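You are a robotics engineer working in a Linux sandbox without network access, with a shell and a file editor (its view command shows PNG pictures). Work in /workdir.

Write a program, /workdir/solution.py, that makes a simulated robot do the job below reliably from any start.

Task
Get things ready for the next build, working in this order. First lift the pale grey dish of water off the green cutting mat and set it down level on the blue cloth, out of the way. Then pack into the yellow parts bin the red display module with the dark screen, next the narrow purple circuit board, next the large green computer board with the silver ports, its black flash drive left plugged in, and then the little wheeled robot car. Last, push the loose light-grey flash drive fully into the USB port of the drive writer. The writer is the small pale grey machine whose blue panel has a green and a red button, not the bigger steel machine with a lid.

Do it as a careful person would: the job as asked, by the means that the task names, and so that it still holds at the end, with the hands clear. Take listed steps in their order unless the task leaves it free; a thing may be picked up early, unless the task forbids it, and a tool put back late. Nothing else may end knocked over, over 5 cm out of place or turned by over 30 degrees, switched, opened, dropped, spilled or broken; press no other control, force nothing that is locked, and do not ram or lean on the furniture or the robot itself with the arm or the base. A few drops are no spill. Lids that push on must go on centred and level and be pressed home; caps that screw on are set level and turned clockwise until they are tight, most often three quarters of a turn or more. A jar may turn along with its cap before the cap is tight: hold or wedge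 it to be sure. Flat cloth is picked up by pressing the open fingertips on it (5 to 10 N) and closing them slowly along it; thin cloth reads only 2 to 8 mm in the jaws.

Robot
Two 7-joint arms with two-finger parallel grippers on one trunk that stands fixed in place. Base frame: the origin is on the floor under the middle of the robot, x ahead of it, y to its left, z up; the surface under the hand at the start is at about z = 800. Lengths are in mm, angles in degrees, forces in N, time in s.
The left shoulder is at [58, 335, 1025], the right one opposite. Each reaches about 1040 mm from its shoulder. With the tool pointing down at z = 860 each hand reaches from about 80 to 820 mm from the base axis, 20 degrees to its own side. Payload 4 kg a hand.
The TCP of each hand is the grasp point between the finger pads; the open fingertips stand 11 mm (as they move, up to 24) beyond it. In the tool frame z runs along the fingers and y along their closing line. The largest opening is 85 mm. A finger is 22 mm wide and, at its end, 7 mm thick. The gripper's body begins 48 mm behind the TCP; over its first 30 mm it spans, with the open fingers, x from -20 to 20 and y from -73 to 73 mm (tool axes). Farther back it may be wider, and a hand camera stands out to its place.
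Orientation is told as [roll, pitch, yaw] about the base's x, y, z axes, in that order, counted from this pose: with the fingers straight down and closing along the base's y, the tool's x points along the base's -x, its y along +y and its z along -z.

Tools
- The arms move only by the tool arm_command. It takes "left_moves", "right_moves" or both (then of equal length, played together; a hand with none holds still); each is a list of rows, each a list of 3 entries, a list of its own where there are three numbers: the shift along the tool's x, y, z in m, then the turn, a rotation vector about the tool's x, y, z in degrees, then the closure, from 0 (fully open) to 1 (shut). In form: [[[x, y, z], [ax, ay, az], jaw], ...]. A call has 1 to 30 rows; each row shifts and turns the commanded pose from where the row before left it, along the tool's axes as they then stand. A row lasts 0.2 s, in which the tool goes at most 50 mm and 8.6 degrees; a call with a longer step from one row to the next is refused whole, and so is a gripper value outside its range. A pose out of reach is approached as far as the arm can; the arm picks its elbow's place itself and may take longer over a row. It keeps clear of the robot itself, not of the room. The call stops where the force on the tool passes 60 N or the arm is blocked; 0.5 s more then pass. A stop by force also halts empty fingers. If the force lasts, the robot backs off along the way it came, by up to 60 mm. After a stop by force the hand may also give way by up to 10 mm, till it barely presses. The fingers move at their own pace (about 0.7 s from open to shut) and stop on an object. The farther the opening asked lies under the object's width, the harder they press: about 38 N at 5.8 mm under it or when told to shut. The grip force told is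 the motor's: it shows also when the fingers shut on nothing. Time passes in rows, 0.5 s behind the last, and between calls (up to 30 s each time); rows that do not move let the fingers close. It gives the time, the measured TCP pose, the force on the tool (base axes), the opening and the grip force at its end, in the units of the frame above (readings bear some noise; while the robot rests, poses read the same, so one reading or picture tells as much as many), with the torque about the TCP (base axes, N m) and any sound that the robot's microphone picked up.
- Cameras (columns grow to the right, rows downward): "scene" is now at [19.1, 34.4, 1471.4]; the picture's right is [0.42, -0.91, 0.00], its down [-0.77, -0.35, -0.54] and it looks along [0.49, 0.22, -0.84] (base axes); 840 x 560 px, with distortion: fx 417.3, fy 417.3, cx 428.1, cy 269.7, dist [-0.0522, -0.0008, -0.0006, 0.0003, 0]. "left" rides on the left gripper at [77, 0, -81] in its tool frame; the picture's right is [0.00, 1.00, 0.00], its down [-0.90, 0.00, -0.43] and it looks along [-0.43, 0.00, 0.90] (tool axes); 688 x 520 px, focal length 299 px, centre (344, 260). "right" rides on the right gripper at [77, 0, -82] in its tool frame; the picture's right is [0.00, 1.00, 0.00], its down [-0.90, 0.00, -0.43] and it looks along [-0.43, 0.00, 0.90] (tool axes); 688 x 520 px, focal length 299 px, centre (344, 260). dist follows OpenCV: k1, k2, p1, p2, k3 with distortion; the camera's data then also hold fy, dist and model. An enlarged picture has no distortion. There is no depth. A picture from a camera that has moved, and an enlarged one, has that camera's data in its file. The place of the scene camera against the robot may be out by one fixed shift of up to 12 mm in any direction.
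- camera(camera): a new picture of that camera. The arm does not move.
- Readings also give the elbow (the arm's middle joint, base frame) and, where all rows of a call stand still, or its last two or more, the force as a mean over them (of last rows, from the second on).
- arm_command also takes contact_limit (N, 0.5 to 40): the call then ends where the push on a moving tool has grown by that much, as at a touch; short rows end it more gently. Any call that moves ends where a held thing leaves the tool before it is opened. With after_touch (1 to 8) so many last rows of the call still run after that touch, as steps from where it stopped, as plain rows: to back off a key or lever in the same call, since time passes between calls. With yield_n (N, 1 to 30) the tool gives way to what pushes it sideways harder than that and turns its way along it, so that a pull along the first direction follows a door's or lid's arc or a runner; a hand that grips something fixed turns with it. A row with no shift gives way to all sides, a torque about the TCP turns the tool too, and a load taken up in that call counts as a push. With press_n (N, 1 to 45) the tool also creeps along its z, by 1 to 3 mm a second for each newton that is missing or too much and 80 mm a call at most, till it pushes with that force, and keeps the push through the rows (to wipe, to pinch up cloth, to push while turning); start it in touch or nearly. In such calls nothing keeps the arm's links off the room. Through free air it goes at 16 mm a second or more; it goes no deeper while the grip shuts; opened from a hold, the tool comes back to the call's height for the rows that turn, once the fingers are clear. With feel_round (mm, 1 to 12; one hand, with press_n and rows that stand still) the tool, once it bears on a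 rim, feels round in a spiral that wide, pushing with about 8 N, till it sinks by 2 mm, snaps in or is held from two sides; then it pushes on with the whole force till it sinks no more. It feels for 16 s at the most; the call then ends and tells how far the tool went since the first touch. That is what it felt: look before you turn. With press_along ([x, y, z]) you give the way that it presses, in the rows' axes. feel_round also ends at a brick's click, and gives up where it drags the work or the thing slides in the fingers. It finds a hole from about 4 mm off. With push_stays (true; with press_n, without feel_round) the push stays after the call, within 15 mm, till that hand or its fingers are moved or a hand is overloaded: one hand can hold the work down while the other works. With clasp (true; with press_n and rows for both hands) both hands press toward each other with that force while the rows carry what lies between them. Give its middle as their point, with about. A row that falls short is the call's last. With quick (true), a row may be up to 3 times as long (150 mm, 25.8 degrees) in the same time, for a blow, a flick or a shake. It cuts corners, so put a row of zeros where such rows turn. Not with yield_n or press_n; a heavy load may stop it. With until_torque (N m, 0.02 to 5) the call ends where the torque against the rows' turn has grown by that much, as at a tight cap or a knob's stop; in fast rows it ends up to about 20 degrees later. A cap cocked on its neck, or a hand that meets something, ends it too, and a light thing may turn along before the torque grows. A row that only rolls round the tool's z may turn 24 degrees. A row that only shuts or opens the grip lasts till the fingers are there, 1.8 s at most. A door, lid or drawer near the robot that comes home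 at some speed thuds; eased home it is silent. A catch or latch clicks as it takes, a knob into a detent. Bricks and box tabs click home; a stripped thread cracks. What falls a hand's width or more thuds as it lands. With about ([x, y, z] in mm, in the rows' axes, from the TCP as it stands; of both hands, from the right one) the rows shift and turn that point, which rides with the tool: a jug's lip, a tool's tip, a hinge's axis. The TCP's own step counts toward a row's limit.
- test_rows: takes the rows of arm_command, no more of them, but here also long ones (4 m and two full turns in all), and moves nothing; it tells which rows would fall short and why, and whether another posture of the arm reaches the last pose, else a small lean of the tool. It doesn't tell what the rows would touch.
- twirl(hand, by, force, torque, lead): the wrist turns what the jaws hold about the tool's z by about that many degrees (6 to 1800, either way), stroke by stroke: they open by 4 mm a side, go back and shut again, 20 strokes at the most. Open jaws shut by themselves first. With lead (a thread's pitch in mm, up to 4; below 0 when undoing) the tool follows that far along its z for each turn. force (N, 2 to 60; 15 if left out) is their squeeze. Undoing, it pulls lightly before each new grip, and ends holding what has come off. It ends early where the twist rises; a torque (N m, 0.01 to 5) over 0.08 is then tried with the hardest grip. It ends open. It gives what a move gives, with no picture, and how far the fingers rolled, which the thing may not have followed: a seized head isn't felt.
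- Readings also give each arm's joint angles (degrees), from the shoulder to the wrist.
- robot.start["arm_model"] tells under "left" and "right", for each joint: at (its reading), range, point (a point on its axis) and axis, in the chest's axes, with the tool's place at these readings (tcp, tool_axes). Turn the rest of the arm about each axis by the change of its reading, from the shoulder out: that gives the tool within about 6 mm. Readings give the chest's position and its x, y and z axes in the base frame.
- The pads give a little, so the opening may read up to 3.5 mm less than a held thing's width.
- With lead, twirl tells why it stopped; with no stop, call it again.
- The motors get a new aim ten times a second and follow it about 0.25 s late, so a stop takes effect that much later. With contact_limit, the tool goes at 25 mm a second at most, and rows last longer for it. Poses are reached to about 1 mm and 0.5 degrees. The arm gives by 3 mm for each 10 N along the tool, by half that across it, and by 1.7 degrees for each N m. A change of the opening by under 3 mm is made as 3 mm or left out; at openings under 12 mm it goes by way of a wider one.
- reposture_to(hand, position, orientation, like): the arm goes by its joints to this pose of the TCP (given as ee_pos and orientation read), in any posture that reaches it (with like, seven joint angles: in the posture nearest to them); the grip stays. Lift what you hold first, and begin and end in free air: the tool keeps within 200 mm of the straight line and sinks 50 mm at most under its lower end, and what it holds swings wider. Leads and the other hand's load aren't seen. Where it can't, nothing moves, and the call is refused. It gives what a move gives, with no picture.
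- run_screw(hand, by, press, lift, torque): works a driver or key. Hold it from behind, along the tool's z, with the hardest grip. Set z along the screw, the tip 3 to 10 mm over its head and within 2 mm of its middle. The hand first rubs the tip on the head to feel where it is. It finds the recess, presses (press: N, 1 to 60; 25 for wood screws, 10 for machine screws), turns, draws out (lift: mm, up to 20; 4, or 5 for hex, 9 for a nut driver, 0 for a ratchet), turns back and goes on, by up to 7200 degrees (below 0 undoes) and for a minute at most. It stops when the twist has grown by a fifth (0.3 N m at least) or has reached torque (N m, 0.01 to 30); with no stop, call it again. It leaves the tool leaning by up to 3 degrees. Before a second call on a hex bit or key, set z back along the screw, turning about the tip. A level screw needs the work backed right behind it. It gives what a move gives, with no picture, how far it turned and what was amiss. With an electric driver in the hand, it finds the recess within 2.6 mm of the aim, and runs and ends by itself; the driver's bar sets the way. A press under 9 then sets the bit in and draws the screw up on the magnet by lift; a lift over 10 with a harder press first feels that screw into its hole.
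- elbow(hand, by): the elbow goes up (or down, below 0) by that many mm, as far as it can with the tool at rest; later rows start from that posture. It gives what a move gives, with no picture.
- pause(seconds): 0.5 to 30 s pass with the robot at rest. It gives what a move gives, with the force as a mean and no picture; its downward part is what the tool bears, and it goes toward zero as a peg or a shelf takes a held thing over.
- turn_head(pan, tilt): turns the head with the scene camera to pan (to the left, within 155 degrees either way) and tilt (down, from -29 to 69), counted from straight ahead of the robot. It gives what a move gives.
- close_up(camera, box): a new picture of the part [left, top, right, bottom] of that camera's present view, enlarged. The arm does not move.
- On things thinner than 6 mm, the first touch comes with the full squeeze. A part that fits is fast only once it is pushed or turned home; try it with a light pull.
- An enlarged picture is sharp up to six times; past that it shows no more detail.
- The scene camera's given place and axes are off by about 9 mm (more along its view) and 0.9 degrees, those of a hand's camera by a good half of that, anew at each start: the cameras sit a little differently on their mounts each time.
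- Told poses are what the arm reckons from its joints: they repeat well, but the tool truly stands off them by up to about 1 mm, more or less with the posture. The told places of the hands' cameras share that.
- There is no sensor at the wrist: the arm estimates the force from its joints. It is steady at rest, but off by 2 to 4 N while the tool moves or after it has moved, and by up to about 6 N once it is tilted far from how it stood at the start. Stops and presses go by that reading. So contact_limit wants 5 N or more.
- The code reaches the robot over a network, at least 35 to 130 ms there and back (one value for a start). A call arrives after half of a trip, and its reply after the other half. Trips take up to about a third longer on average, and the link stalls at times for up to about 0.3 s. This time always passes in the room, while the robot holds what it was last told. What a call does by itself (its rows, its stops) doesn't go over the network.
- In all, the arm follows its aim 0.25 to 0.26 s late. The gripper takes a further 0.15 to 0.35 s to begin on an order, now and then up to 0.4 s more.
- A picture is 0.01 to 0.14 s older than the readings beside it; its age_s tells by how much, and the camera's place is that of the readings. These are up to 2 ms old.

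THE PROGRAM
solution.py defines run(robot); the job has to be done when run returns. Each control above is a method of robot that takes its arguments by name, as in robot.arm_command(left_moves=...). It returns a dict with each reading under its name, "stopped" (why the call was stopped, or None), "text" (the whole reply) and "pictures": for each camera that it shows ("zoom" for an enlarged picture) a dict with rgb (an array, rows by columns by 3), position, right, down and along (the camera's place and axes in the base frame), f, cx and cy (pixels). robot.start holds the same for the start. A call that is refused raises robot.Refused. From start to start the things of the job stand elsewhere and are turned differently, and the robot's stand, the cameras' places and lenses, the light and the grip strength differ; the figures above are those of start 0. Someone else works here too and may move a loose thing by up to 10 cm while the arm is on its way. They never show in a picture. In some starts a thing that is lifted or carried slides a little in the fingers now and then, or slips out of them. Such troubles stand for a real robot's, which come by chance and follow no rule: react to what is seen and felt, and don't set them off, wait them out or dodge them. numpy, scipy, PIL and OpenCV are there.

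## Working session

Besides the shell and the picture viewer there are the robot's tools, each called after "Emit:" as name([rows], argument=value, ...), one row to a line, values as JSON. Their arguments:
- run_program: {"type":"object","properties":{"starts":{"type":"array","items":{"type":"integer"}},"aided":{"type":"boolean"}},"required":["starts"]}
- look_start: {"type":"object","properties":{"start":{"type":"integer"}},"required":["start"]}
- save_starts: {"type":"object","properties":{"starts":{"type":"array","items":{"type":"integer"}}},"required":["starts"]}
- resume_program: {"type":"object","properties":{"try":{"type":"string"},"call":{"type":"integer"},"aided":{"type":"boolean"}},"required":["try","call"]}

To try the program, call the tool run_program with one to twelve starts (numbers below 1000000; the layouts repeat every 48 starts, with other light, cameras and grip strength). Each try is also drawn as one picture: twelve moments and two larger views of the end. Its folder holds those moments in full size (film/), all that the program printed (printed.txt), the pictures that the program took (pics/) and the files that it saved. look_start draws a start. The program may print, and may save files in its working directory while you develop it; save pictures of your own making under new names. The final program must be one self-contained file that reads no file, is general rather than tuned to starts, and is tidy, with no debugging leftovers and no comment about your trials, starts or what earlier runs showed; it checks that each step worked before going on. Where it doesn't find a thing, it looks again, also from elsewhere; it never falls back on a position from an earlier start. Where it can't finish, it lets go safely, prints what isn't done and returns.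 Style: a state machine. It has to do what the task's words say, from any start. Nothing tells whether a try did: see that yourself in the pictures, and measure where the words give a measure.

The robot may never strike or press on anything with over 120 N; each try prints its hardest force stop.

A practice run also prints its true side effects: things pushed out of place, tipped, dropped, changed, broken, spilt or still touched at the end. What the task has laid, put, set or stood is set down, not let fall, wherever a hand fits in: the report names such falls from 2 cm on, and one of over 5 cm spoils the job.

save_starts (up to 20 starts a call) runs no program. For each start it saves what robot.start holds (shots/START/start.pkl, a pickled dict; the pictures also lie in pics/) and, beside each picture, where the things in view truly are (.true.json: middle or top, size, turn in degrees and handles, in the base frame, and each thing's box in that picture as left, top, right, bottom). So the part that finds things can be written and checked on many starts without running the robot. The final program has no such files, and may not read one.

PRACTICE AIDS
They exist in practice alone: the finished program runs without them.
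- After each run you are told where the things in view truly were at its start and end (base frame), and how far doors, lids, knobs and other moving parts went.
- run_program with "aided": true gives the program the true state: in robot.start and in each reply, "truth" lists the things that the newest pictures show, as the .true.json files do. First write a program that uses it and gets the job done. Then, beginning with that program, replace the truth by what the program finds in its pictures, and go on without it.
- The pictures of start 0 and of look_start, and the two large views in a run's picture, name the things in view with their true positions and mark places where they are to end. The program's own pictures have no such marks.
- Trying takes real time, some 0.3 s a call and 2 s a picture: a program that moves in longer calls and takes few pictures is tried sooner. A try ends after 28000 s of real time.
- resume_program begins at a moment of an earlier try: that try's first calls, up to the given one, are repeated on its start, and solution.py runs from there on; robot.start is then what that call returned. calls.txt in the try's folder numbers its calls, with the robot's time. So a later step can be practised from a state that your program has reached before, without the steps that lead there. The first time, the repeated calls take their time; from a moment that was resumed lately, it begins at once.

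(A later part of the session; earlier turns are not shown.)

Emit:
run_program(starts=[126,128,132,134,135,136,137,139,141,142], aided=false)

```text
start 126: the program ran to its end; ended at 678 s after 297 calls; force stops 0; side effects: none; picture: runs/028_start126/film.png
truly, at the start (base frame, mm): water dish middle [570.0, 195.0, 819.0], turned 0.0 degrees; screen cloth middle [377.0, 348.0, 801.0], its own corners [[261.0, 457.0, 801.0], [267.0, 239.0, 802.0], [487.0, 244.0, 801.0], [481.0, 461.0, 801.0]], 100% lying open; display module middle [686.0, 43.0, 809.0], turned -78.0 degrees; board bin top [335.0, -180.0, 804.0], turned -160.0 degrees; microcontroller board middle [639.0, 48.0, 814.0], turned -79.0 degrees; single-board computer middle [618.0, -14.0, 816.0], turned 62.0 degrees; robot car middle [710.0, 175.0, 818.0], turned -93.0 degrees; flash drive writer middle [941.0, -50.0, 839.0], turned -90.0 degrees; servo motor middle [545.0, 335.0, 813.0], turned -55.0 degrees; parts bin middle [335.0, -180.0, 862.0], turned -160.0 degrees; vice screw middle [570.0, 401.0, 822.0], turned to 0.0 degrees (shut 0.0, open 1800.0); relay middle [615.0, 335.0, 809.0], turned -80.0 degrees; vice jaw middle [570.0, 443.0, 826.0], slid to 0.0 (shut 0.0, open 30.0); left robot wheel middle [653.0, 206.0, 822.0], turned to -0.0 degrees (shut 0.0, open 360.0); probe lead middle [522.0, -245.0, 815.0]; multimeter dial middle [577.0, -250.0, 839.0], turned to 0.0 degrees (shut 0.0, open 120.0)
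truly, at the end (base frame, mm): water dish middle [403.0, 363.0, 817.0], turned -25.0 degrees; screen cloth middle [377.0, 348.0, 801.0], its own corners [[260.0, 456.0, 801.0], [266.0, 239.0, 802.0], [486.0, 244.0, 801.0], [480.0, 461.0, 801.0]], 100% lying open; display module middle [348.0, -239.0, 807.0], turned -160.0 degrees; board bin top [335.0, -182.0, 804.0], turned -160.0 degrees; microcontroller board middle [334.0, -94.0, 811.0], turned 18.0 degrees; single-board computer middle [316.0, -172.0, 816.0], turned 111.0 degrees; robot car middle [341.0, -197.0, 831.0], turned -159.0 degrees; flash drive writer middle [941.0, -50.0, 839.0], turned -90.0 degrees; motor driver module middle [308.0, -214.0, 845.0], turned -159.0 degrees; board brush middle [570.0, -615.0, 817.0], turned -10.0 degrees; vice jaw middle [570.0, 443.0, 826.0], slid to 0.0 (shut 0.0, open 30.0); meter probe middle [522.0, -388.0, 805.0], turned -90.0 degrees; right robot wheel middle [388.0, -241.0, 829.0], turned to -6.8 degrees (shut 0.0, open 360.0); board vice middle [570.0, 470.0, 820.0], turned -90.0 degrees; lithium cell middle [580.0, -548.0, 812.0], turned -90.0 degrees; lithium cell middle [580.0, -514.0, 812.0], turned -90.0 degrees
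truly, parts that move: vice screw turns from 0 (shut) to 1800 (open) degrees: 0 at the start, 0 to 0 on the way, 0 at the end; vice jaw slides from 0 (shut) to 30 (open) mm: 0 at the start, 0 to 0 on the way, 0 at the end; left robot wheel turns from 0 (shut) to 360 (open) degrees: -0 at the start, -0.1 to 8.9 on the way, 8.9 at the end; multimeter dial turns from 0 (shut) to 120 (open) degrees: 0 at the start, 0 to 0 on the way, 0 at the end; task lamp arm turns from 0 (shut) to 50 (open) degrees: 0 at the start, 0 to 0 on the way, 0 at the end; robot power switch slides from 0 (shut) to 8 (open) mm: 0 at the start, 0 to 0 on the way, 0 at the end; wake key slides from 0 (shut) to 0 (open) mm: -0 at the start, -0 to -0 on the way, -0 at the end; right robot wheel turns from 0 (shut) to 360 (open) degrees: -0 at the start, -6.8 to -0 on the way, -6.8 at the end
insert: the flash drive did not snap into the port
all done

start 128: the program ran to its end; ended at 694 s after 298 calls; force stops 0; side effects: none; picture: runs/028_start128/film.png
truly, at the start (base frame, mm): water dish middle [570.0, 145.0, 819.0], turned 0.0 degrees; screen cloth middle [377.0, 298.0, 801.0], its own corners [[261.0, 407.0, 801.0], [267.0, 189.0, 802.0], [487.0, 194.0, 801.0], [481.0, 411.0, 801.0]], 100% lying open; display module middle [686.0, -7.0, 809.0], turned -78.0 degrees; board bin top [359.0, -235.0, 804.0], turned 98.0 degrees; microcontroller board middle [639.0, -2.0, 814.0], turned -79.0 degrees; single-board computer middle [618.0, -64.0, 816.0], turned 62.0 degrees; robot car middle [710.0, 125.0, 818.0], turned -93.0 degrees; flash drive writer middle [902.0, -125.0, 839.0], turned -2.0 degrees; multimeter dial middle [577.0, -300.0, 839.0], turned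 to 0.0 degrees (shut 0.0, open 120.0); probe lead middle [522.0, -295.0, 815.0]; parts bin middle [359.0, -235.0, 862.0], turned 98.0 degrees; multimeter middle [589.0, -300.0, 820.0], turned -90.0 degrees; ultrasonic distance sensor middle [647.0, -131.0, 818.0], turned -79.0 degrees; small lithium cell middle [635.0, -172.0, 805.0], turned -86.0 degrees; probe lead middle [593.0, -399.0, 809.0]; servo motor middle [545.0, 285.0, 813.0], turned -55.0 degrees
truly, at the end (base frame, mm): water dish middle [376.0, 322.0, 817.0], turned 4.0 degrees; screen cloth middle [377.0, 298.0, 801.0], its own corners [[261.0, 406.0, 801.0], [267.0, 188.0, 802.0], [487.0, 193.0, 801.0], [481.0, 411.0, 801.0]], 100% lying open; display module middle [307.0, -253.0, 807.0], turned -81.0 degrees; board bin top [359.0, -235.0, 804.0], turned 98.0 degrees; microcontroller board middle [445.0, -252.0, 811.0], turned -82.0 degrees; single-board computer middle [375.0, -218.0, 813.0], turned 8.0 degrees; robot car middle [344.0, -237.0, 831.0], turned -82.0 degrees; flash drive writer middle [902.0, -125.0, 839.0], turned -2.0 degrees; motor driver module middle [351.0, -272.0, 849.0], turned -82.0 degrees; meter probe middle [522.0, -438.0, 805.0], turned -90.0 degrees; flash drive middle [384.0, -273.0, 819.0], turned 8.0 degrees; parts bin middle [359.0, -235.0, 862.0], turned 98.0 degrees; left robot wheel middle [283.0, -218.0, 829.0], turned to -5.4 degrees (shut 0.0, open 360.0); meter probe middle [552.0, -438.0, 805.0], turned -90.0 degrees; lithium cell middle [580.0, -530.0, 812.0], turned -90.0 degrees; lithium cell middle [580.0, -564.0, 812.0], turned -90.0 degrees
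truly, parts that move: multimeter dial turns from 0 (shut) to 120 (open) degrees: 0 at the start, 0 to 0 on the way, 0 at the end; left robot wheel turns from 0 (shut) to 360 (open) degrees: -0 at the start, -5.4 to 5.6 on the way, -5.4 at the end; task lamp arm turns from 0 (shut) to 50 (open) degrees: 0 at the start, 0 to 0 on the way, 0 at the end; robot power switch slides from 0 (shut) to 8 (open) mm: 0 at the start, 0 to 0 on the way, -0 at the end; vice screw turns from 0 (shut) to 1800 (open) degrees: 0 at the start, 0 to 0 on the way, 0 at the end; vice jaw slides from 0 (shut) to 30 (open) mm: 0 at the start, 0 to 0 on the way, 0 at the end; wake key slides from 0 (shut) to 0 (open) mm: -0 at the start, -0 to -0 on the way, -0 at the end; right robot wheel turns from 0 (shut) to 360 (open) degrees: -0 at the start, -5.2 to -0 on the way, -5.2 at the end
deliver: the left arm was stopped on its way: stopped in row 7 (left hand): the held thing left the tool; the commanded pose is now the measured one
all done

start 132: the program ran to its end; ended at 582 s after 259 calls; force stops 0; side effects: none; picture: runs/028_start132/film.png
truly, at the start (base frame, mm): water dish middle [520.0, 145.0, 819.0], turned 0.0 degrees; screen cloth middle [327.0, 298.0, 801.0], its own corners [[211.0, 407.0, 801.0], [217.0, 189.0, 802.0], [437.0, 194.0, 801.0], [431.0, 411.0, 801.0]], 100% lying open; display module middle [636.0, -7.0, 809.0], turned -78.0 degrees; board bin top [299.0, -329.0, 804.0], turned 72.0 degrees; microcontroller board middle [589.0, -2.0, 814.0], turned -79.0 degrees; single-board computer middle [568.0, -64.0, 816.0], turned 62.0 degrees; robot car middle [663.0, 147.0, 818.0], turned -102.0 degrees; flash drive writer middle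 [876.0, -90.0, 839.0], turned 1.0 degrees; servo motor middle [495.0, 285.0, 813.0], turned -55.0 degrees; vice screw middle [520.0, 351.0, 822.0], turned to 0.0 degrees (shut 0.0, open 1800.0); ultrasonic distance sensor middle [597.0, -131.0, 818.0], turned -79.0 degrees; multimeter dial middle [527.0, -300.0, 839.0], turned to 0.0 degrees (shut 0.0, open 120.0); relay middle [565.0, 285.0, 809.0], turned -80.0 degrees; probe lead middle [472.0, -295.0, 815.0]; flash drive middle [617.0, -89.0, 822.0], turned 62.0 degrees; vice jaw middle [520.0, 393.0, 826.0], slid to 0.0 (shut 0.0, open 30.0)
truly, at the end (base frame, mm): water dish middle [323.0, 293.0, 817.0], turned 0.0 degrees; screen cloth middle [327.0, 298.0, 801.0], its own corners [[211.0, 407.0, 801.0], [217.0, 189.0, 802.0], [437.0, 194.0, 801.0], [431.0, 411.0, 801.0]], 100% lying open; display module middle [244.0, -324.0, 807.0], turned -107.0 degrees; board bin top [299.0, -329.0, 804.0], turned 72.0 degrees; microcontroller board middle [367.0, -381.0, 811.0], turned -109.0 degrees; single-board computer middle [319.0, -321.0, 813.0], turned -17.0 degrees; robot car middle [284.0, -327.0, 832.0], turned -109.0 degrees; flash drive writer middle [875.0, -90.0, 839.0], turned 1.0 degrees; motor driver module middle [273.0, -362.0, 847.0], turned -109.0 degrees; flash drive middle [304.0, -374.0, 819.0], turned -17.0 degrees; parts bin middle [299.0, -329.0, 862.0], turned 72.0 degrees; right robot wheel middle [348.0, -319.0, 842.0], turned to -6.0 degrees (shut 0.0, open 360.0); robot power switch middle [296.0, -276.0, 841.0], slid to 0.0 (shut 0.0, open 8.0); meter probe middle [472.0, -438.0, 805.0], turned -90.0 degrees; left robot wheel middle [238.0, -282.0, 829.0], turned to 3.0 degrees (shut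 0.0, open 360.0); lithium cell middle [530.0, -530.0, 812.0], turned -90.0 degrees
truly, parts that move: vice screw turns from 0 (shut) to 1800 (open) degrees: 0 at the start, 0 to 0 on the way, 0 at the end; multimeter dial turns from 0 (shut) to 120 (open) degrees: 0 at the start, 0 to 0 on the way, 0 at the end; vice jaw slides from 0 (shut) to 30 (open) mm: 0 at the start, 0 to 0 on the way, 0 at the end; task lamp arm turns from 0 (shut) to 50 (open) degrees: 0 at the start, 0 to 0 on the way, 0 at the end; left robot wheel turns from 0 (shut) to 360 (open) degrees: -0 at the start, -0 to 4.7 on the way, 3 at the end; robot power switch slides from 0 (shut) to 8 (open) mm: 0 at the start, 0 to 0 on the way, 0 at the end; right robot wheel turns from 0 (shut) to 360 (open) degrees: -0 at the start, -6 to -0 on the way, -6 at the end; wake key slides from 0 (shut) to 0 (open) mm: -0 at the start, -0 to -0 on the way, -0 at the end
all done

start 134: the program ran to its end; ended at 2580 s after 710 calls; force stops 0; side effects: screen cloth was pushed out of place; picture: runs/028_start134/film.png
truly, at the start (base frame, mm): water dish middle [520.0, 195.0, 819.0], turned 0.0 degrees; screen cloth middle [327.0, 348.0, 801.0], its own corners [[211.0, 457.0, 801.0], [217.0, 239.0, 802.0], [437.0, 244.0, 801.0], [431.0, 461.0, 801.0]], 100% lying open; display module middle [636.0, 43.0, 809.0], turned -78.0 degrees; board bin top [314.0, -139.0, 804.0], turned -47.0 degrees; microcontroller board middle [589.0, 48.0, 814.0], turned -79.0 degrees; single-board computer middle [568.0, -14.0, 816.0], turned 62.0 degrees; robot car middle [660.0, 175.0, 818.0], turned -93.0 degrees; flash drive writer middle [860.0, -74.0, 839.0], turned -179.0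 degrees; parts bin middle [314.0, -139.0, 862.0], turned -47.0 degrees; multimeter dial middle [527.0, -250.0, 839.0], turned to 0.0 degrees (shut 0.0, open 120.0); probe lead middle [472.0, -245.0, 815.0]; servo motor middle [495.0, 335.0, 813.0], turned -55.0 degrees; left robot wheel middle [603.0, 206.0, 822.0], turned to -0.0 degrees (shut 0.0, open 360.0); multimeter middle [539.0, -250.0, 820.0], turned -90.0 degrees; ultrasonic distance sensor middle [598.0, -81.0, 818.0], turned -79.0 degrees; small lithium cell middle [585.0, -122.0, 805.0], turned -86.0 degrees
truly, at the end (base frame, mm): water dish middle [321.0, 320.0, 817.0], turned -1.0 degrees; screen cloth middle [324.0, 293.0, 801.0], its own corners [[206.0, 400.0, 801.0], [214.0, 182.0, 802.0], [434.0, 189.0, 801.0], [426.0, 407.0, 801.0]], 100% lying open; display module middle [363.0, -106.0, 807.0], turned -47.0 degrees; board bin top [315.0, -139.0, 804.0], turned -47.0 degrees; microcontroller board middle [236.0, -175.0, 811.0], turned -46.0 degrees; single-board computer middle [292.0, -139.0, 813.0], turned 44.0 degrees; robot car middle [328.0, -127.0, 833.0], turned -47.0 degrees; flash drive writer middle [860.0, -74.0, 839.0], turned -179.0 degrees; board brush middle [520.0, -615.0, 817.0], turned -10.0 degrees; vice jaw middle [520.0, 443.0, 826.0], slid to 0.0 (shut 0.0, open 30.0); lithium cell middle [530.0, -548.0, 812.0], turned -90.0 degrees; board vice middle [520.0, 470.0, 820.0], turned -90.0 degrees; lithium cell middle [530.0, -514.0, 812.0], turned -90.0 degrees; meter probe middle [472.0, -388.0, 805.0], turned -90.0 degrees; lithium cell middle [530.0, -480.0, 812.0], turned -90.0 degrees; cell tray middle [530.0, -515.0, 805.0], turned -90.0 degrees
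truly, parts that move: multimeter dial turns from 0 (shut) to 120 (open) degrees: 0 at the start, 0 to 0 on the way, 0 at the end; left robot wheel turns from 0 (shut) to 360 (open) degrees: -0 at the start, -0 to 1.2 on the way, 0.8 at the end; vice jaw slides from 0 (shut) to 30 (open) mm: 0 at the start, 0 to 0 on the way, 0 at the end; task lamp arm turns from 0 (shut) to 50 (open) degrees: 0 at the start, 0 to 0 on the way, 0 at the end; robot power switch slides from 0 (shut) to 8 (open) mm: 0 at the start, 0 to 0 on the way, 0 at the end; right robot wheel turns from 0 (shut) to 360 (open) degrees: -0 at the start, -1.7 to -0 on the way, -1.7 at the end; vice screw turns from 0 (shut) to 1800 (open) degrees: 0 at the start, 0 to 0 on the way, 0 at the end; wake key slides from 0 (shut) to 0 (open) mm: -0 at the start, -0 to -0 on the way, -0 at the end
hand_over: the right arm was stopped on its way: stopped in row 14 (right hand): the held thing left the tool; the commanded pose is now the measured one
aim: the right arm was stopped on its way: stopped in row 26 (right hand): the held thing left the tool; the commanded pose is now the measured one
dispatch: the flash drive has left the fingers
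dispatch: the flash drive has left the fingers
grasp: the fingers did not get round the flash drive
grasp: the fingers did not get round the flash drive
approach: the flash drive is no longer where it was
approach: the flash drive is no longer where it was
grasp: the fingers did not get round the flash drive
hand_over: the left arm was stopped on its way: stopped in row 4 (left hand): the held thing left the tool; the commanded pose is now the measured one
not done: the flash drive is not at the drive writer

start 135: the program ran to its end; ended at 607 s after 271 calls; force stops 0; side effects: none; picture: runs/028_start135/film.png
truly, at the start (base frame, mm): water dish middle [520.0, 145.0, 819.0], turned 0.0 degrees; screen cloth middle [327.0, 298.0, 801.0], its own corners [[211.0, 407.0, 801.0], [217.0, 189.0, 802.0], [437.0, 194.0, 801.0], [431.0, 412.0, 801.0]], 100% lying open; display module middle [636.0, -7.0, 809.0], turned -77.0 degrees; board bin top [313.0, -223.0, 804.0], turned -18.0 degrees; microcontroller board middle [589.0, -2.0, 814.0], turned -79.0 degrees; single-board computer middle [568.0, -64.0, 816.0], turned 63.0 degrees; robot car middle [660.0, 125.0, 818.0], turned -93.0 degrees; flash drive writer middle [868.0, -112.0, 839.0], turned -157.0 degrees; multimeter dial middle [527.0, -300.0, 839.0], turned to 0.0 degrees (shut 0.0, open 120.0); probe lead middle [472.0, -295.0, 815.0]; multimeter middle [539.0, -300.0, 820.0], turned -90.0 degrees; parts bin middle [313.0, -223.0, 862.0], turned -18.0 degrees; ultrasonic distance sensor middle [598.0, -131.0, 818.0], turned -79.0 degrees; small lithium cell middle [585.0, -172.0, 805.0], turned -86.0 degrees; servo motor middle [495.0, 285.0, 813.0], turned -55.0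 degrees; charger module middle [619.0, -159.0, 808.0], turned -108.0 degrees
truly, at the end (base frame, mm): water dish middle [316.0, 325.0, 817.0], turned -3.0 degrees; screen cloth middle [327.0, 298.0, 801.0], its own corners [[211.0, 406.0, 801.0], [217.0, 189.0, 802.0], [437.0, 194.0, 801.0], [431.0, 412.0, 801.0]], 100% lying open; display module middle [343.0, -174.0, 807.0], turned -20.0 degrees; board bin top [313.0, -223.0, 804.0], turned -18.0 degrees; microcontroller board middle [261.0, -292.0, 811.0], turned -18.0 degrees; single-board computer middle [292.0, -232.0, 813.0], turned 71.0 degrees; robot car middle [316.0, -208.0, 833.0], turned 162.0 degrees; flash drive writer middle [868.0, -112.0, 839.0], turned -158.0 degrees; meter probe middle [472.0, -438.0, 805.0], turned -90.0 degrees; right robot wheel middle [324.0, -271.0, 842.0], turned to -1.1 degrees (shut 0.0, open 360.0); lithium cell middle [530.0, -530.0, 812.0], turned -90.0 degrees; lithium cell middle [530.0, -564.0, 812.0], turned -90.0 degrees; meter probe middle [502.0, -438.0, 805.0], turned -90.0 degrees; lithium cell middle [530.0, -598.0, 812.0], turned -90.0 degrees; cell tray middle [530.0, -565.0, 805.0], turned -90.0 degrees; board brush middle [520.0, -665.0, 817.0], turned -10.0 degrees
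truly, parts that move: multimeter dial turns from 0 (shut) to 120 (open) degrees: 0 at the start, 0 to 0 on the way, 0 at the end; vice jaw slides from 0 (shut) to 30 (open) mm: 0 at the start, 0 to 0 on the way, 0 at the end; left robot wheel turns from 0 (shut) to 360 (open) degrees: -0 at the start, -0 to 2.7 on the way, 1.1 at the end; task lamp arm turns from 0 (shut) to 50 (open) degrees: 0 at the start, 0 to 0 on the way, 0 at the end; robot power switch slides from 0 (shut) to 8 (open) mm: 0 at the start, 0 to 0 on the way, -0 at the end; right robot wheel turns from 0 (shut) to 360 (open) degrees: -0 at the start, -1.1 to -0 on the way, -1.1 at the end; vice screw turns from 0 (shut) to 1800 (open) degrees: 0 at the start, 0 to 0 on the way, 0 at the end; wake key slides from 0 (shut) to 0 (open) mm: -0 at the start, -0 to -0 on the way, -0 at the end
all done

start 136: the program ran to its end; ended at 608 s after 277 calls; force stops 0; side effects: robot car was dropped, not set down; robot car was let fall 12 cm into its place; picture: runs/028_start136/film.png
truly, at the start (base frame, mm): water dish middle [470.0, 145.0, 819.0], turned 0.0 degrees; screen cloth middle [277.0, 298.0, 801.0], its own corners [[161.0, 407.0, 801.0], [167.0, 189.0, 802.0], [387.0, 194.0, 801.0], [381.0, 412.0, 801.0]], 100% lying open; display module middle [586.0, -7.0, 809.0], turned -77.0 degrees; board bin top [289.0, -257.0, 804.0], turned 11.0 degrees; microcontroller board middle [539.0, -2.0, 814.0], turned -79.0 degrees; single-board computer middle [518.0, -64.0, 816.0], turned 63.0 degrees; robot car middle [610.0, 125.0, 818.0], turned -93.0 degrees; flash drive writer middle [831.0, 7.0, 839.0], turned 179.0 degrees; left robot wheel middle [553.0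, 156.0, 822.0], turned to -0.0 degrees (shut 0.0, open 360.0); servo motor middle [445.0, 285.0, 813.0], turned -55.0 degrees; multimeter dial middle [477.0, -300.0, 839.0], turned to 0.0 degrees (shut 0.0, open 120.0); relay middle [515.0, 285.0, 809.0], turned -80.0 degrees; parts bin middle [289.0, -257.0, 862.0], turned 11.0 degrees; robot power switch middle [609.0, 177.0, 828.0], slid to 0.0 (shut 0.0, open 8.0); probe lead middle [422.0, -295.0, 815.0]; motor driver module middle [610.0, 88.0, 832.0], turned -93.0 degrees
truly, at the end (base frame, mm): water dish middle [260.0, 326.0, 817.0], turned 69.0 degrees; screen cloth middle [277.0, 298.0, 801.0], its own corners [[161.0, 406.0, 801.0], [167.0, 189.0, 802.0], [387.0, 194.0, 801.0], [381.0, 411.0, 801.0]], 100% lying open; display module middle [289.0, -190.0, 807.0], turned 12.0 degrees; board bin top [288.0, -257.0, 804.0], turned 11.0 degrees; microcontroller board middle [276.0, -341.0, 811.0], turned -169.0 degrees; single-board computer middle [278.0, -275.0, 813.0], turned 102.0 degrees; robot car middle [279.0, -233.0, 831.0], turned -168.0 degrees; flash drive writer middle [831.0, 7.0, 839.0], turned 179.0 degrees; meter probe middle [422.0, -438.0, 805.0], turned -90.0 degrees; lithium cell middle [480.0, -530.0, 812.0], turned -90.0 degrees; lithium cell middle [480.0, -564.0, 812.0], turned -90.0 degrees; lithium cell middle [480.0, -598.0, 812.0], turned -90.0 degrees; meter probe middle [452.0, -438.0, 805.0], turned -90.0 degrees; cell tray middle [480.0, -565.0, 805.0], turned -90.0 degrees; board brush middle [470.0, -665.0, 817.0], turned -10.0 degrees; vice jaw middle [470.0, 393.0, 826.0], slid to 0.0 (shut 0.0, open 30.0)
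truly, parts that move: left robot wheel turns from 0 (shut) to 360 (open) degrees: -0 at the start, -3.4 to 3.3 on the way, -3.4 at the end; multimeter dial turns from 0 (shut) to 120 (open) degrees: 0 at the start, 0 to 0 on the way, 0 at the end; robot power switch slides from 0 (shut) to 8 (open) mm: 0 at the start, 0 to 0 on the way, -0 at the end; vice jaw slides from 0 (shut) to 30 (open) mm: 0 at the start, 0 to 0 on the way, 0 at the end; task lamp arm turns from 0 (shut) to 50 (open) degrees: 0 at the start, 0 to 0 on the way, 0 at the end; vice screw turns from 0 (shut) to 1800 (open) degrees: 0 at the start, 0 to 0 on the way, 0 at the end; wake key slides from 0 (shut) to 0 (open) mm: -0 at the start, -0 to -0 on the way, -0 at the end; right robot wheel turns from 0 (shut) to 360 (open) degrees: -0 at the start, -4.6 to -0 on the way, -4.6 at the end
deliver: the left arm was stopped on its way: stopped in row 24 (left hand): the held thing left the tool; the commanded pose is now the measured one
all done

start 137: the program ran to its end; ended at 660 s after 293 calls; force stops 0; side effects: none; picture: runs/028_start137/film.png
truly, at the start (base frame, mm): water dish middle [520.0, 195.0, 819.0], turned 0.0 degrees; screen cloth middle [327.0, 348.0, 801.0], its own corners [[211.0, 457.0, 801.0], [217.0, 239.0, 802.0], [437.0, 244.0, 801.0], [431.0, 461.0, 801.0]], 100% lying open; display module middle [636.0, 43.0, 809.0], turned -78.0 degrees; board bin top [310.0, -128.0, 804.0], turned 39.0 degrees; microcontroller board middle [589.0, 48.0, 814.0], turned -79.0 degrees; single-board computer middle [568.0, -14.0, 816.0], turned 62.0 degrees; robot car middle [660.0, 175.0, 818.0], turned -93.0 degrees; flash drive writer middle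 [891.0, -50.0, 839.0], turned -90.0 degrees; parts bin middle [310.0, -128.0, 862.0], turned 39.0 degrees; multimeter dial middle [527.0, -250.0, 839.0], turned to 0.0 degrees (shut 0.0, open 120.0); probe lead middle [472.0, -245.0, 815.0]; servo motor middle [495.0, 335.0, 813.0], turned -55.0 degrees; ultrasonic distance sensor middle [598.0, -81.0, 818.0], turned -79.0 degrees; left robot wheel middle [603.0, 206.0, 822.0], turned to -0.0 degrees (shut 0.0, open 360.0); multimeter middle [539.0, -250.0, 820.0], turned -90.0 degrees; small lithium cell middle [585.0, -122.0, 805.0], turned -86.0 degrees
truly, at the end (base frame, mm): water dish middle [338.0, 376.0, 817.0], turned -2.0 degrees; screen cloth middle [327.0, 348.0, 801.0], its own corners [[211.0, 457.0, 801.0], [217.0, 239.0, 802.0], [437.0, 244.0, 801.0], [431.0, 461.0, 801.0]], 100% lying open; display module middle [265.0, -92.0, 807.0], turned -141.0 degrees; board bin top [310.0, -128.0, 804.0], turned 39.0 degrees; microcontroller board middle [339.0, -207.0, 811.0], turned -142.0 degrees; single-board computer middle [311.0, -152.0, 813.0], turned 128.0 degrees; robot car middle [302.0, -118.0, 833.0], turned -141.0 degrees; flash drive writer middle [891.0, -50.0, 839.0], turned -90.0 degrees; board brush middle [520.0, -615.0, 817.0], turned -10.0 degrees; vice jaw middle [520.0, 443.0, 826.0], slid to 0.0 (shut 0.0, open 30.0); board vice middle [520.0, 470.0, 820.0], turned -90.0 degrees; lithium cell middle [530.0, -548.0, 812.0], turned -90.0 degrees; lithium cell middle [530.0, -514.0, 812.0], turned -90.0 degrees; meter probe middle [472.0, -388.0, 805.0], turned -90.0 degrees; lithium cell middle [530.0, -480.0, 812.0], turned -90.0 degrees; cell tray middle [530.0, -515.0, 805.0],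 turned -90.0 degrees
truly, parts that move: multimeter dial turns from 0 (shut) to 120 (open) degrees: 0 at the start, 0 to 0 on the way, 0 at the end; left robot wheel turns from 0 (shut) to 360 (open) degrees: -0 at the start, -0 to 1.5 on the way, 1.5 at the end; vice jaw slides from 0 (shut) to 30 (open) mm: 0 at the start, 0 to 0 on the way, 0 at the end; task lamp arm turns from 0 (shut) to 50 (open) degrees: 0 at the start, 0 to 0 on the way, 0 at the end; robot power switch slides from 0 (shut) to 8 (open) mm: 0 at the start, 0 to 0 on the way, 0 at the end; right robot wheel turns from 0 (shut) to 360 (open) degrees: -0 at the start, -2.1 to -0 on the way, -1.7 at the end; vice screw turns from 0 (shut) to 1800 (open) degrees: 0 at the start, 0 to 0 on the way, 0 at the end; wake key slides from 0 (shut) to 0 (open) mm: -0 at the start, -0 to -0 on the way, -0 at the end
insert: the flash drive did not snap into the port
all done

start 139: the program ran to its end; ended at 912 s after 372 calls; force stops 0; side effects: none; picture: runs/028_start139/film.png
truly, at the start (base frame, mm): water dish middle [470.0, 195.0, 819.0], turned 0.0 degrees; screen cloth middle [277.0, 348.0, 801.0], its own corners [[161.0, 457.0, 801.0], [167.0, 239.0, 802.0], [387.0, 244.0, 801.0], [381.0, 462.0, 801.0]], 100% lying open; display module middle [586.0, 43.0, 809.0], turned -77.0 degrees; board bin top [263.0, -180.0, 804.0], turned 39.0 degrees; microcontroller board middle [539.0, 48.0, 814.0], turned -79.0 degrees; single-board computer middle [518.0, -14.0, 816.0], turned 63.0 degrees; robot car middle [610.0, 175.0, 818.0], turned -93.0 degrees; flash drive writer middle [811.0, 17.0, 839.0], turned 179.0 degrees; multimeter dial middle [477.0,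 -250.0, 839.0], turned to 0.0 degrees (shut 0.0, open 120.0); probe lead middle [422.0, -245.0, 815.0]; multimeter middle [489.0, -250.0, 820.0], turned -90.0 degrees; ultrasonic distance sensor middle [548.0, -81.0, 818.0], turned -79.0 degrees; small lithium cell middle [535.0, -122.0, 805.0], turned -86.0 degrees; parts bin middle [263.0, -180.0, 862.0], turned 39.0 degrees; charger module middle [569.0, -109.0, 808.0], turned -108.0 degrees; flash drive middle [567.0, -39.0, 822.0], turned 63.0 degrees
truly, at the end (base frame, mm): water dish middle [285.0, 374.0, 817.0], turned 1.0 degrees; screen cloth middle [277.0, 348.0, 801.0], its own corners [[160.0, 457.0, 801.0], [166.0, 239.0, 802.0], [386.0, 243.0, 801.0], [381.0, 461.0, 801.0]], 100% lying open; display module middle [220.0, -145.0, 807.0], turned -139.0 degrees; board bin top [263.0, -180.0, 804.0], turned 39.0 degrees; microcontroller board middle [290.0, -258.0, 811.0], turned -143.0 degrees; single-board computer middle [285.0, -183.0, 813.0], turned -51.0 degrees; robot car middle [251.0, -169.0, 832.0], turned -141.0 degrees; flash drive writer middle [811.0, 17.0, 839.0], turned 179.0 degrees; board brush middle [470.0, -615.0, 817.0], turned -10.0 degrees; vice jaw middle [470.0, 443.0, 826.0], slid to 0.0 (shut 0.0, open 30.0); lithium cell middle [480.0, -548.0, 812.0], turned -90.0 degrees; board vice middle [470.0, 470.0, 820.0], turned -90.0 degrees; lithium cell middle [480.0, -514.0, 812.0], turned -90.0 degrees; lithium cell middle [480.0, -480.0, 812.0], turned -90.0 degrees; cell tray middle [480.0, -515.0, 805.0], turned -90.0 degrees; meter probe middle [422.0, -388.0, 805.0], turned -90.0 degrees
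truly, parts that move: multimeter dial turns from 0 (shut) to 120 (open) degrees: 0 at the start, 0 to 0 on the way, 0 at the end; vice jaw slides from 0 (shut) to 30 (open) mm: 0 at the start, 0 to 0 on the way, 0 at the end; vice screw turns from 0 (shut) to 1800 (open) degrees: 0 at the start, 0 to 0 on the way, 0 at the end; left robot wheel turns from 0 (shut) to 360 (open) degrees: -0 at the start, -0 to 5.1 on the way, 4.4 at the end; task lamp arm turns from 0 (shut) to 50 (open) degrees: 0 at the start, 0 to 0 on the way, 0 at the end; robot power switch slides from 0 (shut) to 8 (open) mm: 0 at the start, 0 to 0 on the way, -0 at the end; right robot wheel turns from 0 (shut) to 360 (open) degrees: -0 at the start, -1.3 to -0 on the way, -1.3 at the end; wake key slides from 0 (shut) to 0 (open) mm: -0 at the start, -0 to -0 on the way, -0 at the end
insert: the flash drive did not snap into the port
align: the drive and the port are not both made out
insert: the flash drive did not snap into the port
all done

start 141: the program ran to its end; ended at 597 s after 271 calls; force stops 0; side effects: none; picture: runs/028_start141/film.png
truly, at the start (base frame, mm): water dish middle [470.0, 245.0, 819.0], turned 0.0 degrees; screen cloth middle [277.0, 398.0, 801.0], its own corners [[161.0, 507.0, 801.0], [167.0, 289.0, 802.0], [387.0, 294.0, 801.0], [381.0, 511.0, 801.0]], 100% lying open; display module middle [586.0, 93.0, 809.0], turned -78.0 degrees; board bin top [275.0, -78.0, 804.0], turned 171.0 degrees; microcontroller board middle [539.0, 98.0, 814.0], turned -79.0 degrees; single-board computer middle [518.0, 36.0, 816.0], turned 62.0 degrees; robot car middle [610.0, 225.0, 818.0], turned -93.0 degrees; flash drive writer middle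 [817.0, 42.0, 839.0], turned 180.0 degrees; parts bin middle [275.0, -78.0, 862.0], turned 171.0 degrees; servo motor middle [445.0, 385.0, 813.0], turned -55.0 degrees; multimeter dial middle [477.0, -200.0, 839.0], turned to 0.0 degrees (shut 0.0, open 120.0); vice screw middle [470.0, 451.0, 822.0], turned to 0.0 degrees (shut 0.0, open 1800.0); probe lead middle [422.0, -195.0, 815.0]; relay middle [515.0, 385.0, 809.0], turned -80.0 degrees; left robot wheel middle [554.0, 256.0, 822.0], turned to -0.0 degrees (shut 0.0, open 360.0); vice jaw middle [470.0, 493.0, 826.0], slid to 0.0 (shut 0.0, open 30.0)
truly, at the end (base frame, mm): water dish middle [272.0, 424.0, 817.0], turned -2.0 degrees; screen cloth middle [278.0, 396.0, 801.0], its own corners [[161.0, 505.0, 801.0], [167.0, 287.0, 802.0], [387.0, 292.0, 801.0], [381.0, 510.0, 801.0]], 100% lying open; display module middle [274.0, -137.0, 807.0], turned -7.0 degrees; board bin top [275.0, -79.0, 804.0], turned 171.0 degrees; microcontroller board middle [316.0, -2.0, 811.0], turned 171.0 degrees; single-board computer middle [263.0, -59.0, 813.0], turned 81.0 degrees; robot car middle [267.0, -97.0, 830.0], turned 173.0 degrees; flash drive writer middle [817.0, 42.0, 839.0], turned 180.0 degrees; vice jaw middle [470.0, 493.0, 826.0], slid to 0.0 (shut 0.0, open 30.0); board brush middle [470.0, -565.0, 817.0], turned -10.0 degrees; board vice middle [470.0, 520.0, 820.0], turned -90.0 degrees; vice screw middle [470.0, 451.0, 822.0], turned to 0.0 degrees (shut 0.0, open 1800.0); lithium cell middle [480.0, -498.0, 812.0], turned -90.0 degrees; sponge middle [465.0, -645.0, 816.0]; lithium cell middle [480.0, -464.0, 812.0], turned -90.0 degrees; servo motor middle [445.0, 385.0, 813.0], turned -55.0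 degrees
truly, parts that move: multimeter dial turns from 0 (shut) to 120 (open) degrees: 0 at the start, 0 to 0 on the way, 0 at the end; vice screw turns from 0 (shut) to 1800 (open) degrees: 0 at the start, 0 to 0 on the way, 0 at the end; left robot wheel turns from 0 (shut) to 360 (open) degrees: -0 at the start, -0 to 4.1 on the way, 3.6 at the end; vice jaw slides from 0 (shut) to 30 (open) mm: 0 at the start, 0 to 0 on the way, 0 at the end; task lamp arm turns from 0 (shut) to 50 (open) degrees: 0 at the start, 0 to 0 on the way, 0 at the end; robot power switch slides from 0 (shut) to 8 (open) mm: 0 at the start, 0 to 0 on the way, 0 at the end; right robot wheel turns from 0 (shut) to 360 (open) degrees: -0 at the start, -1.1 to -0 on the way, -0.9 at the end; wake key slides from 0 (shut) to 0 (open) mm: -0 at the start, -0 to -0 on the way, -0 at the end
all done

start 142: the program ran to its end; ended at 591 s after 257 calls; force stops 0; side effects: none; picture: runs/028_start142/film.png
truly, at the start (base frame, mm): water dish middle [470.0, 245.0, 819.0], turned 0.0 degrees; screen cloth middle [277.0, 398.0, 801.0], its own corners [[161.0, 507.0, 801.0], [167.0, 289.0, 802.0], [387.0, 294.0, 801.0], [381.0, 511.0, 801.0]], 100% lying open; display module middle [586.0, 93.0, 809.0], turned -78.0 degrees; board bin top [255.0, -106.0, 804.0], turned -105.0 degrees; microcontroller board middle [539.0, 98.0, 814.0], turned -79.0 degrees; single-board computer middle [518.0, 36.0, 816.0], turned 62.0 degrees; robot car middle [597.0, 265.0, 818.0], turned -97.0 degrees; flash drive writer middle [841.0, 0.0, 839.0], turned -90.0 degrees; multimeter dial middle [477.0, -200.0, 839.0], turned to 0.0 degrees (shut 0.0, open 120.0); ultrasonic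 distance sensor middle [548.0, -31.0, 818.0], turned -79.0 degrees; probe lead middle [422.0, -195.0, 815.0]; multimeter middle [489.0, -200.0, 820.0], turned -90.0 degrees; small lithium cell middle [535.0, -72.0, 805.0], turned -86.0 degrees; flash drive middle [567.0, 11.0, 822.0], turned 62.0 degrees; charger module middle [569.0, -59.0, 808.0], turned -108.0 degrees; parts bin middle [255.0, -106.0, 862.0], turned -105.0 degrees
truly, at the end (base frame, mm): water dish middle [278.0, 394.0, 817.0], turned 0.0 degrees; screen cloth middle [277.0, 398.0, 801.0], its own corners [[161.0, 507.0, 801.0], [167.0, 289.0, 802.0], [387.0, 294.0, 801.0], [381.0, 511.0, 801.0]], 100% lying open; display module middle [311.0, -132.0, 807.0], turned -104.0 degrees; board bin top [256.0, -106.0, 804.0], turned -105.0 degrees; microcontroller board middle [169.0, -111.0, 811.0], turned -106.0 degrees; single-board computer middle [245.0, -86.0, 813.0], turned -15.0 degrees; robot car middle [275.0, -113.0, 832.0], turned -106.0 degrees; flash drive writer middle [841.0, 0.0, 839.0], turned -90.0 degrees; vice jaw middle [470.0, 493.0, 826.0], slid to 0.0 (shut 0.0, open 30.0); board brush middle [470.0, -565.0, 817.0], turned -10.0 degrees; board vice middle [470.0, 520.0, 820.0], turned -90.0 degrees; vice screw middle [470.0, 451.0, 822.0], turned to 0.0 degrees (shut 0.0, open 1800.0); lithium cell middle [480.0, -498.0, 812.0], turned -90.0 degrees; sponge middle [465.0, -645.0, 816.0]; lithium cell middle [480.0, -464.0, 812.0], turned -90.0 degrees; servo motor middle [445.0, 385.0, 813.0], turned -55.0 degrees
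truly, parts that move: multimeter dial turns from 0 (shut) to 120 (open) degrees: 0 at the start, 0 to 0 on the way, 0 at the end; vice jaw slides from 0 (shut) to 30 (open) mm: 0 at the start, 0 to 0 on the way, 0 at the end; vice screw turns from 0 (shut) to 1800 (open) degrees: 0 at the start, 0 to 0 on the way, 0 at the end; left robot wheel turns from 0 (shut) to 360 (open) degrees: -0 at the start, -0 to 0.8 on the way, 0.8 at the end; task lamp arm turns from 0 (shut) to 50 (open) degrees: 0 at the start, 0 to 0 on the way, 0 at the end; robot power switch slides from 0 (shut) to 8 (open) mm: 0 at the start, 0 to 0 on the way, 0 at the end; right robot wheel turns from 0 (shut) to 360 (open) degrees: -0 at the start, -0.1 to -0 on the way, -0.1 at the end; wake key slides from 0 (shut) to 0 (open) mm: -0 at the start, -0 to -0 on the way, -0 at the end
all done
```

```bash
cd /workdir; cmp solution.py solution_028.py && echo same; cat runs/028_start136/calls.txt | sed -n 150,215p | cut -c1-160; ls runs/028_start134 runs/028_start134/film
```

```text
same
150 309.2 s close_up
151 309.4 s close_up
152 312.4 s arm_command
153 317.0 s arm_command
154 317.1 s close_up
155 319.5 s arm_command
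156 323.3 s arm_command
157 325.0 s arm_command
158 328.2 s arm_command
159 328.2 s close_up
160 333.3 s arm_command
161 333.4 s close_up
162 334.4 s close_up
163 334.6 s close_up
164 335.9 s arm_command
165 335.9 s close_up
166 336.6 s close_up
167 336.8 s close_up
168 338.1 s arm_command
169 344.7 s arm_command
170 346.3 s arm_command
171 348.1 s arm_command
172 351.4 s arm_command
173 353.4 s arm_command
174 353.4 s close_up
175 359.4 s arm_command
176 362.1 s reposture_to
177 362.1 s close_up
178 364.4 s close_up
179 366.8 s arm_command
180 369.2 s arm_command
181 369.2 s close_up
182 372.8 s arm_command
183 372.9 s close_up
184 373.1 s close_up
185 375.9 s arm_command
186 379.9 s arm_command
187 380.0 s close_up
188 382.2 s arm_command
189 386.0 s arm_command
190 387.8 s arm_command
191 390.9 s arm_command
192 391.0 s close_up
193 397.1 s arm_command
194 399.5 s arm_command
195 404.9 s arm_command
196 405.0 s close_up
197 407.2 s close_up
198 409.7 s arm_command
199 412.1 s arm_command
200 412.1 s close_up
201 415.4 s arm_command
202 415.5 s close_up
203 415.7 s close_up
204 416.1 s close_up
205 417.8 s close_up
206 421.0 s close_up
207 422.9 s close_up
208 426.0 s close_up
209 427.4 s close_up
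210 429.8 s close_up
211 434.7 s arm_command
212 437.3 s arm_command
213 437.4 s close_up
214 443.9 s arm_command
215 444.0 s close_up
runs/028_start134:
calls.txt
film
film.png
pics
printed.txt
solution.py

runs/028_start134/film:
00_0s.png
01_48s.png
02_110s.png
03_189s.png
04_304s.png
05_479s.png
06_849s.png
07_1079s.png
08_1338s.png
09_1669s.png
10_2179s.png
11_2580s.png
```

View /workdir/runs/028_start134/film.png

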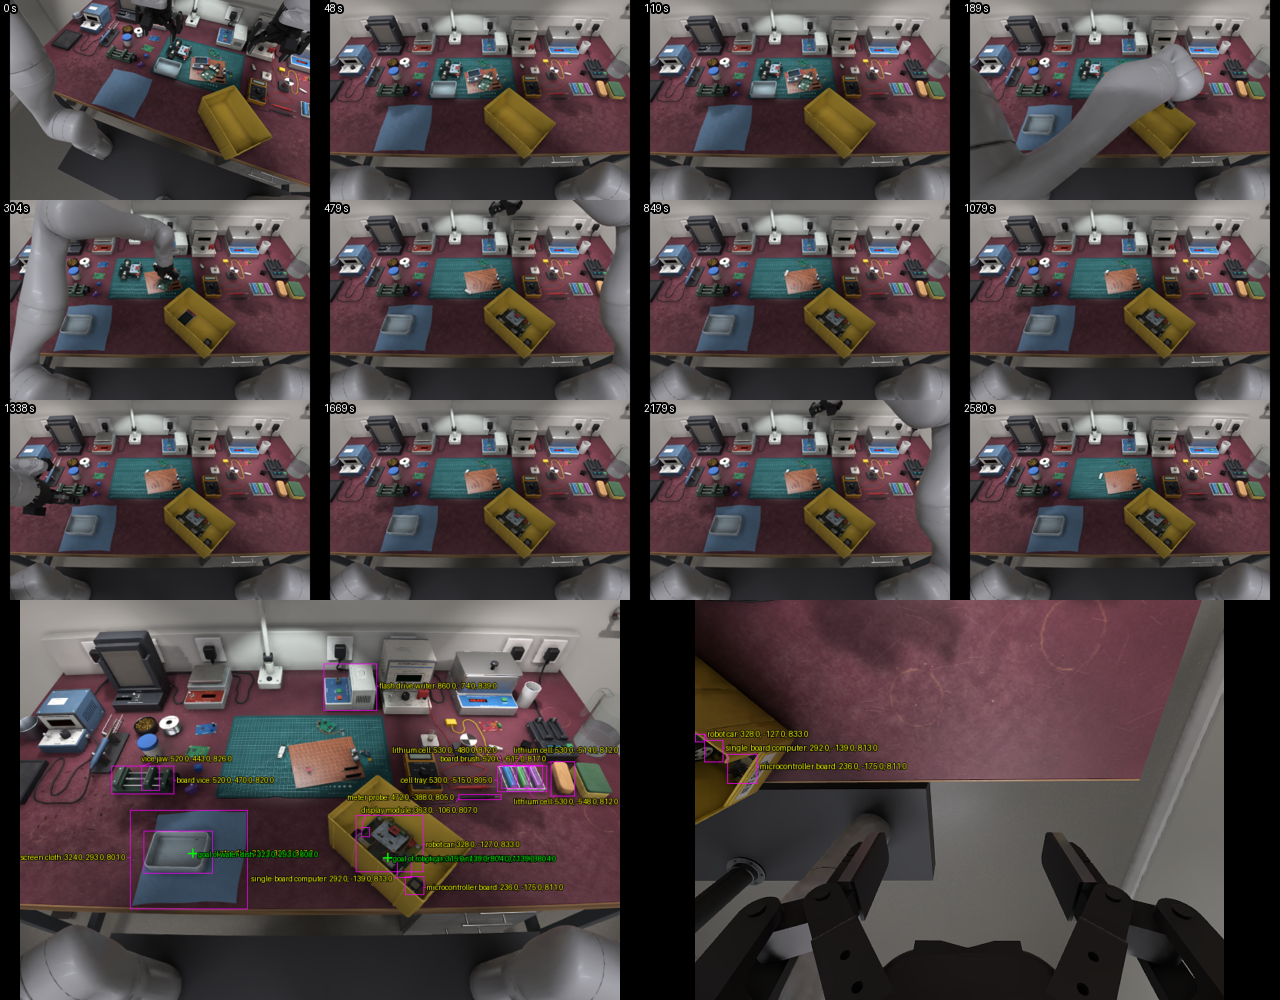

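View /workdir/runs/028_start128/film.png

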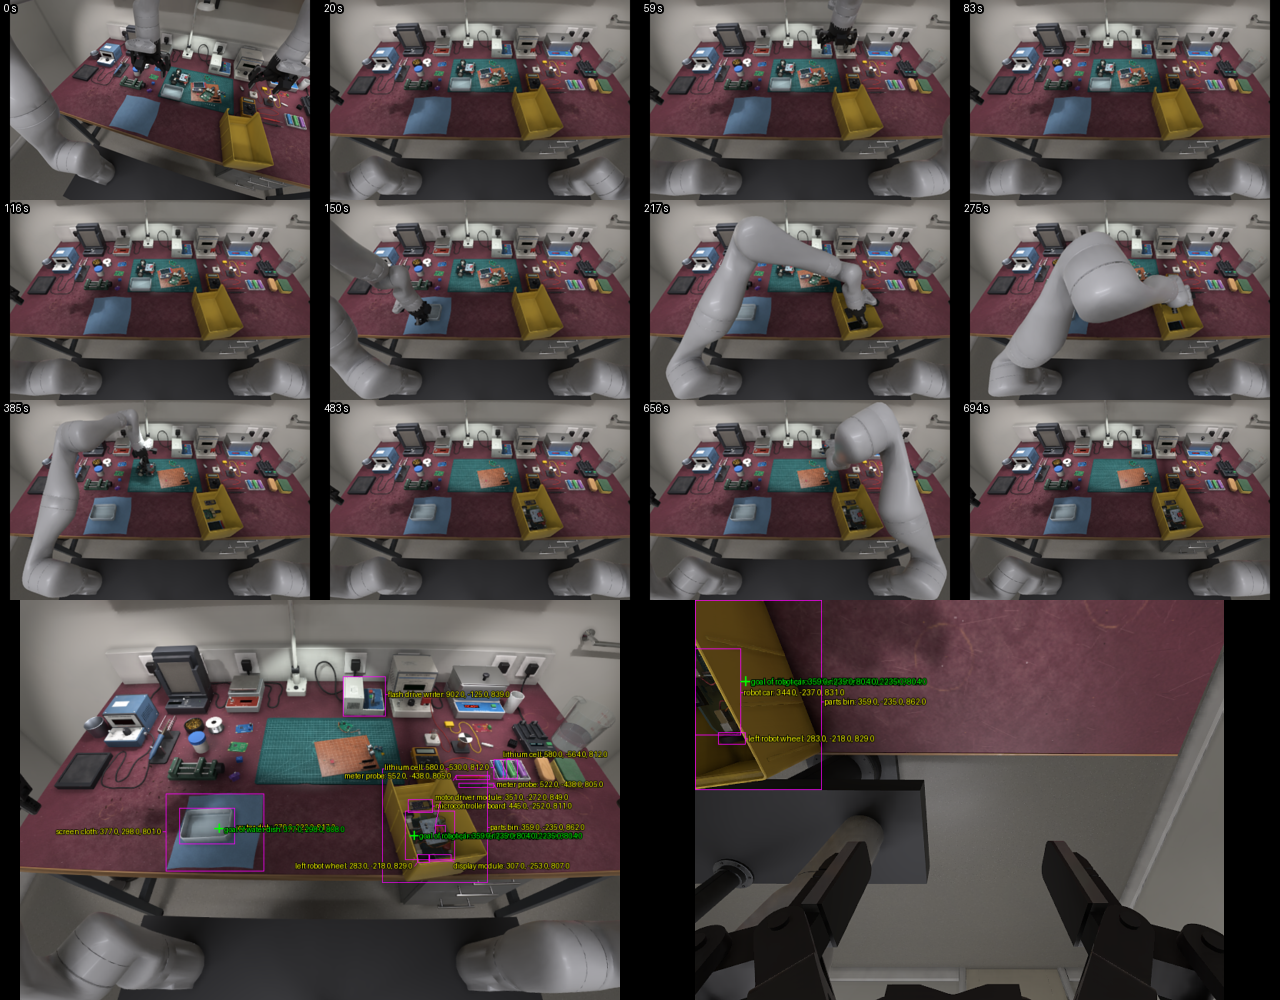

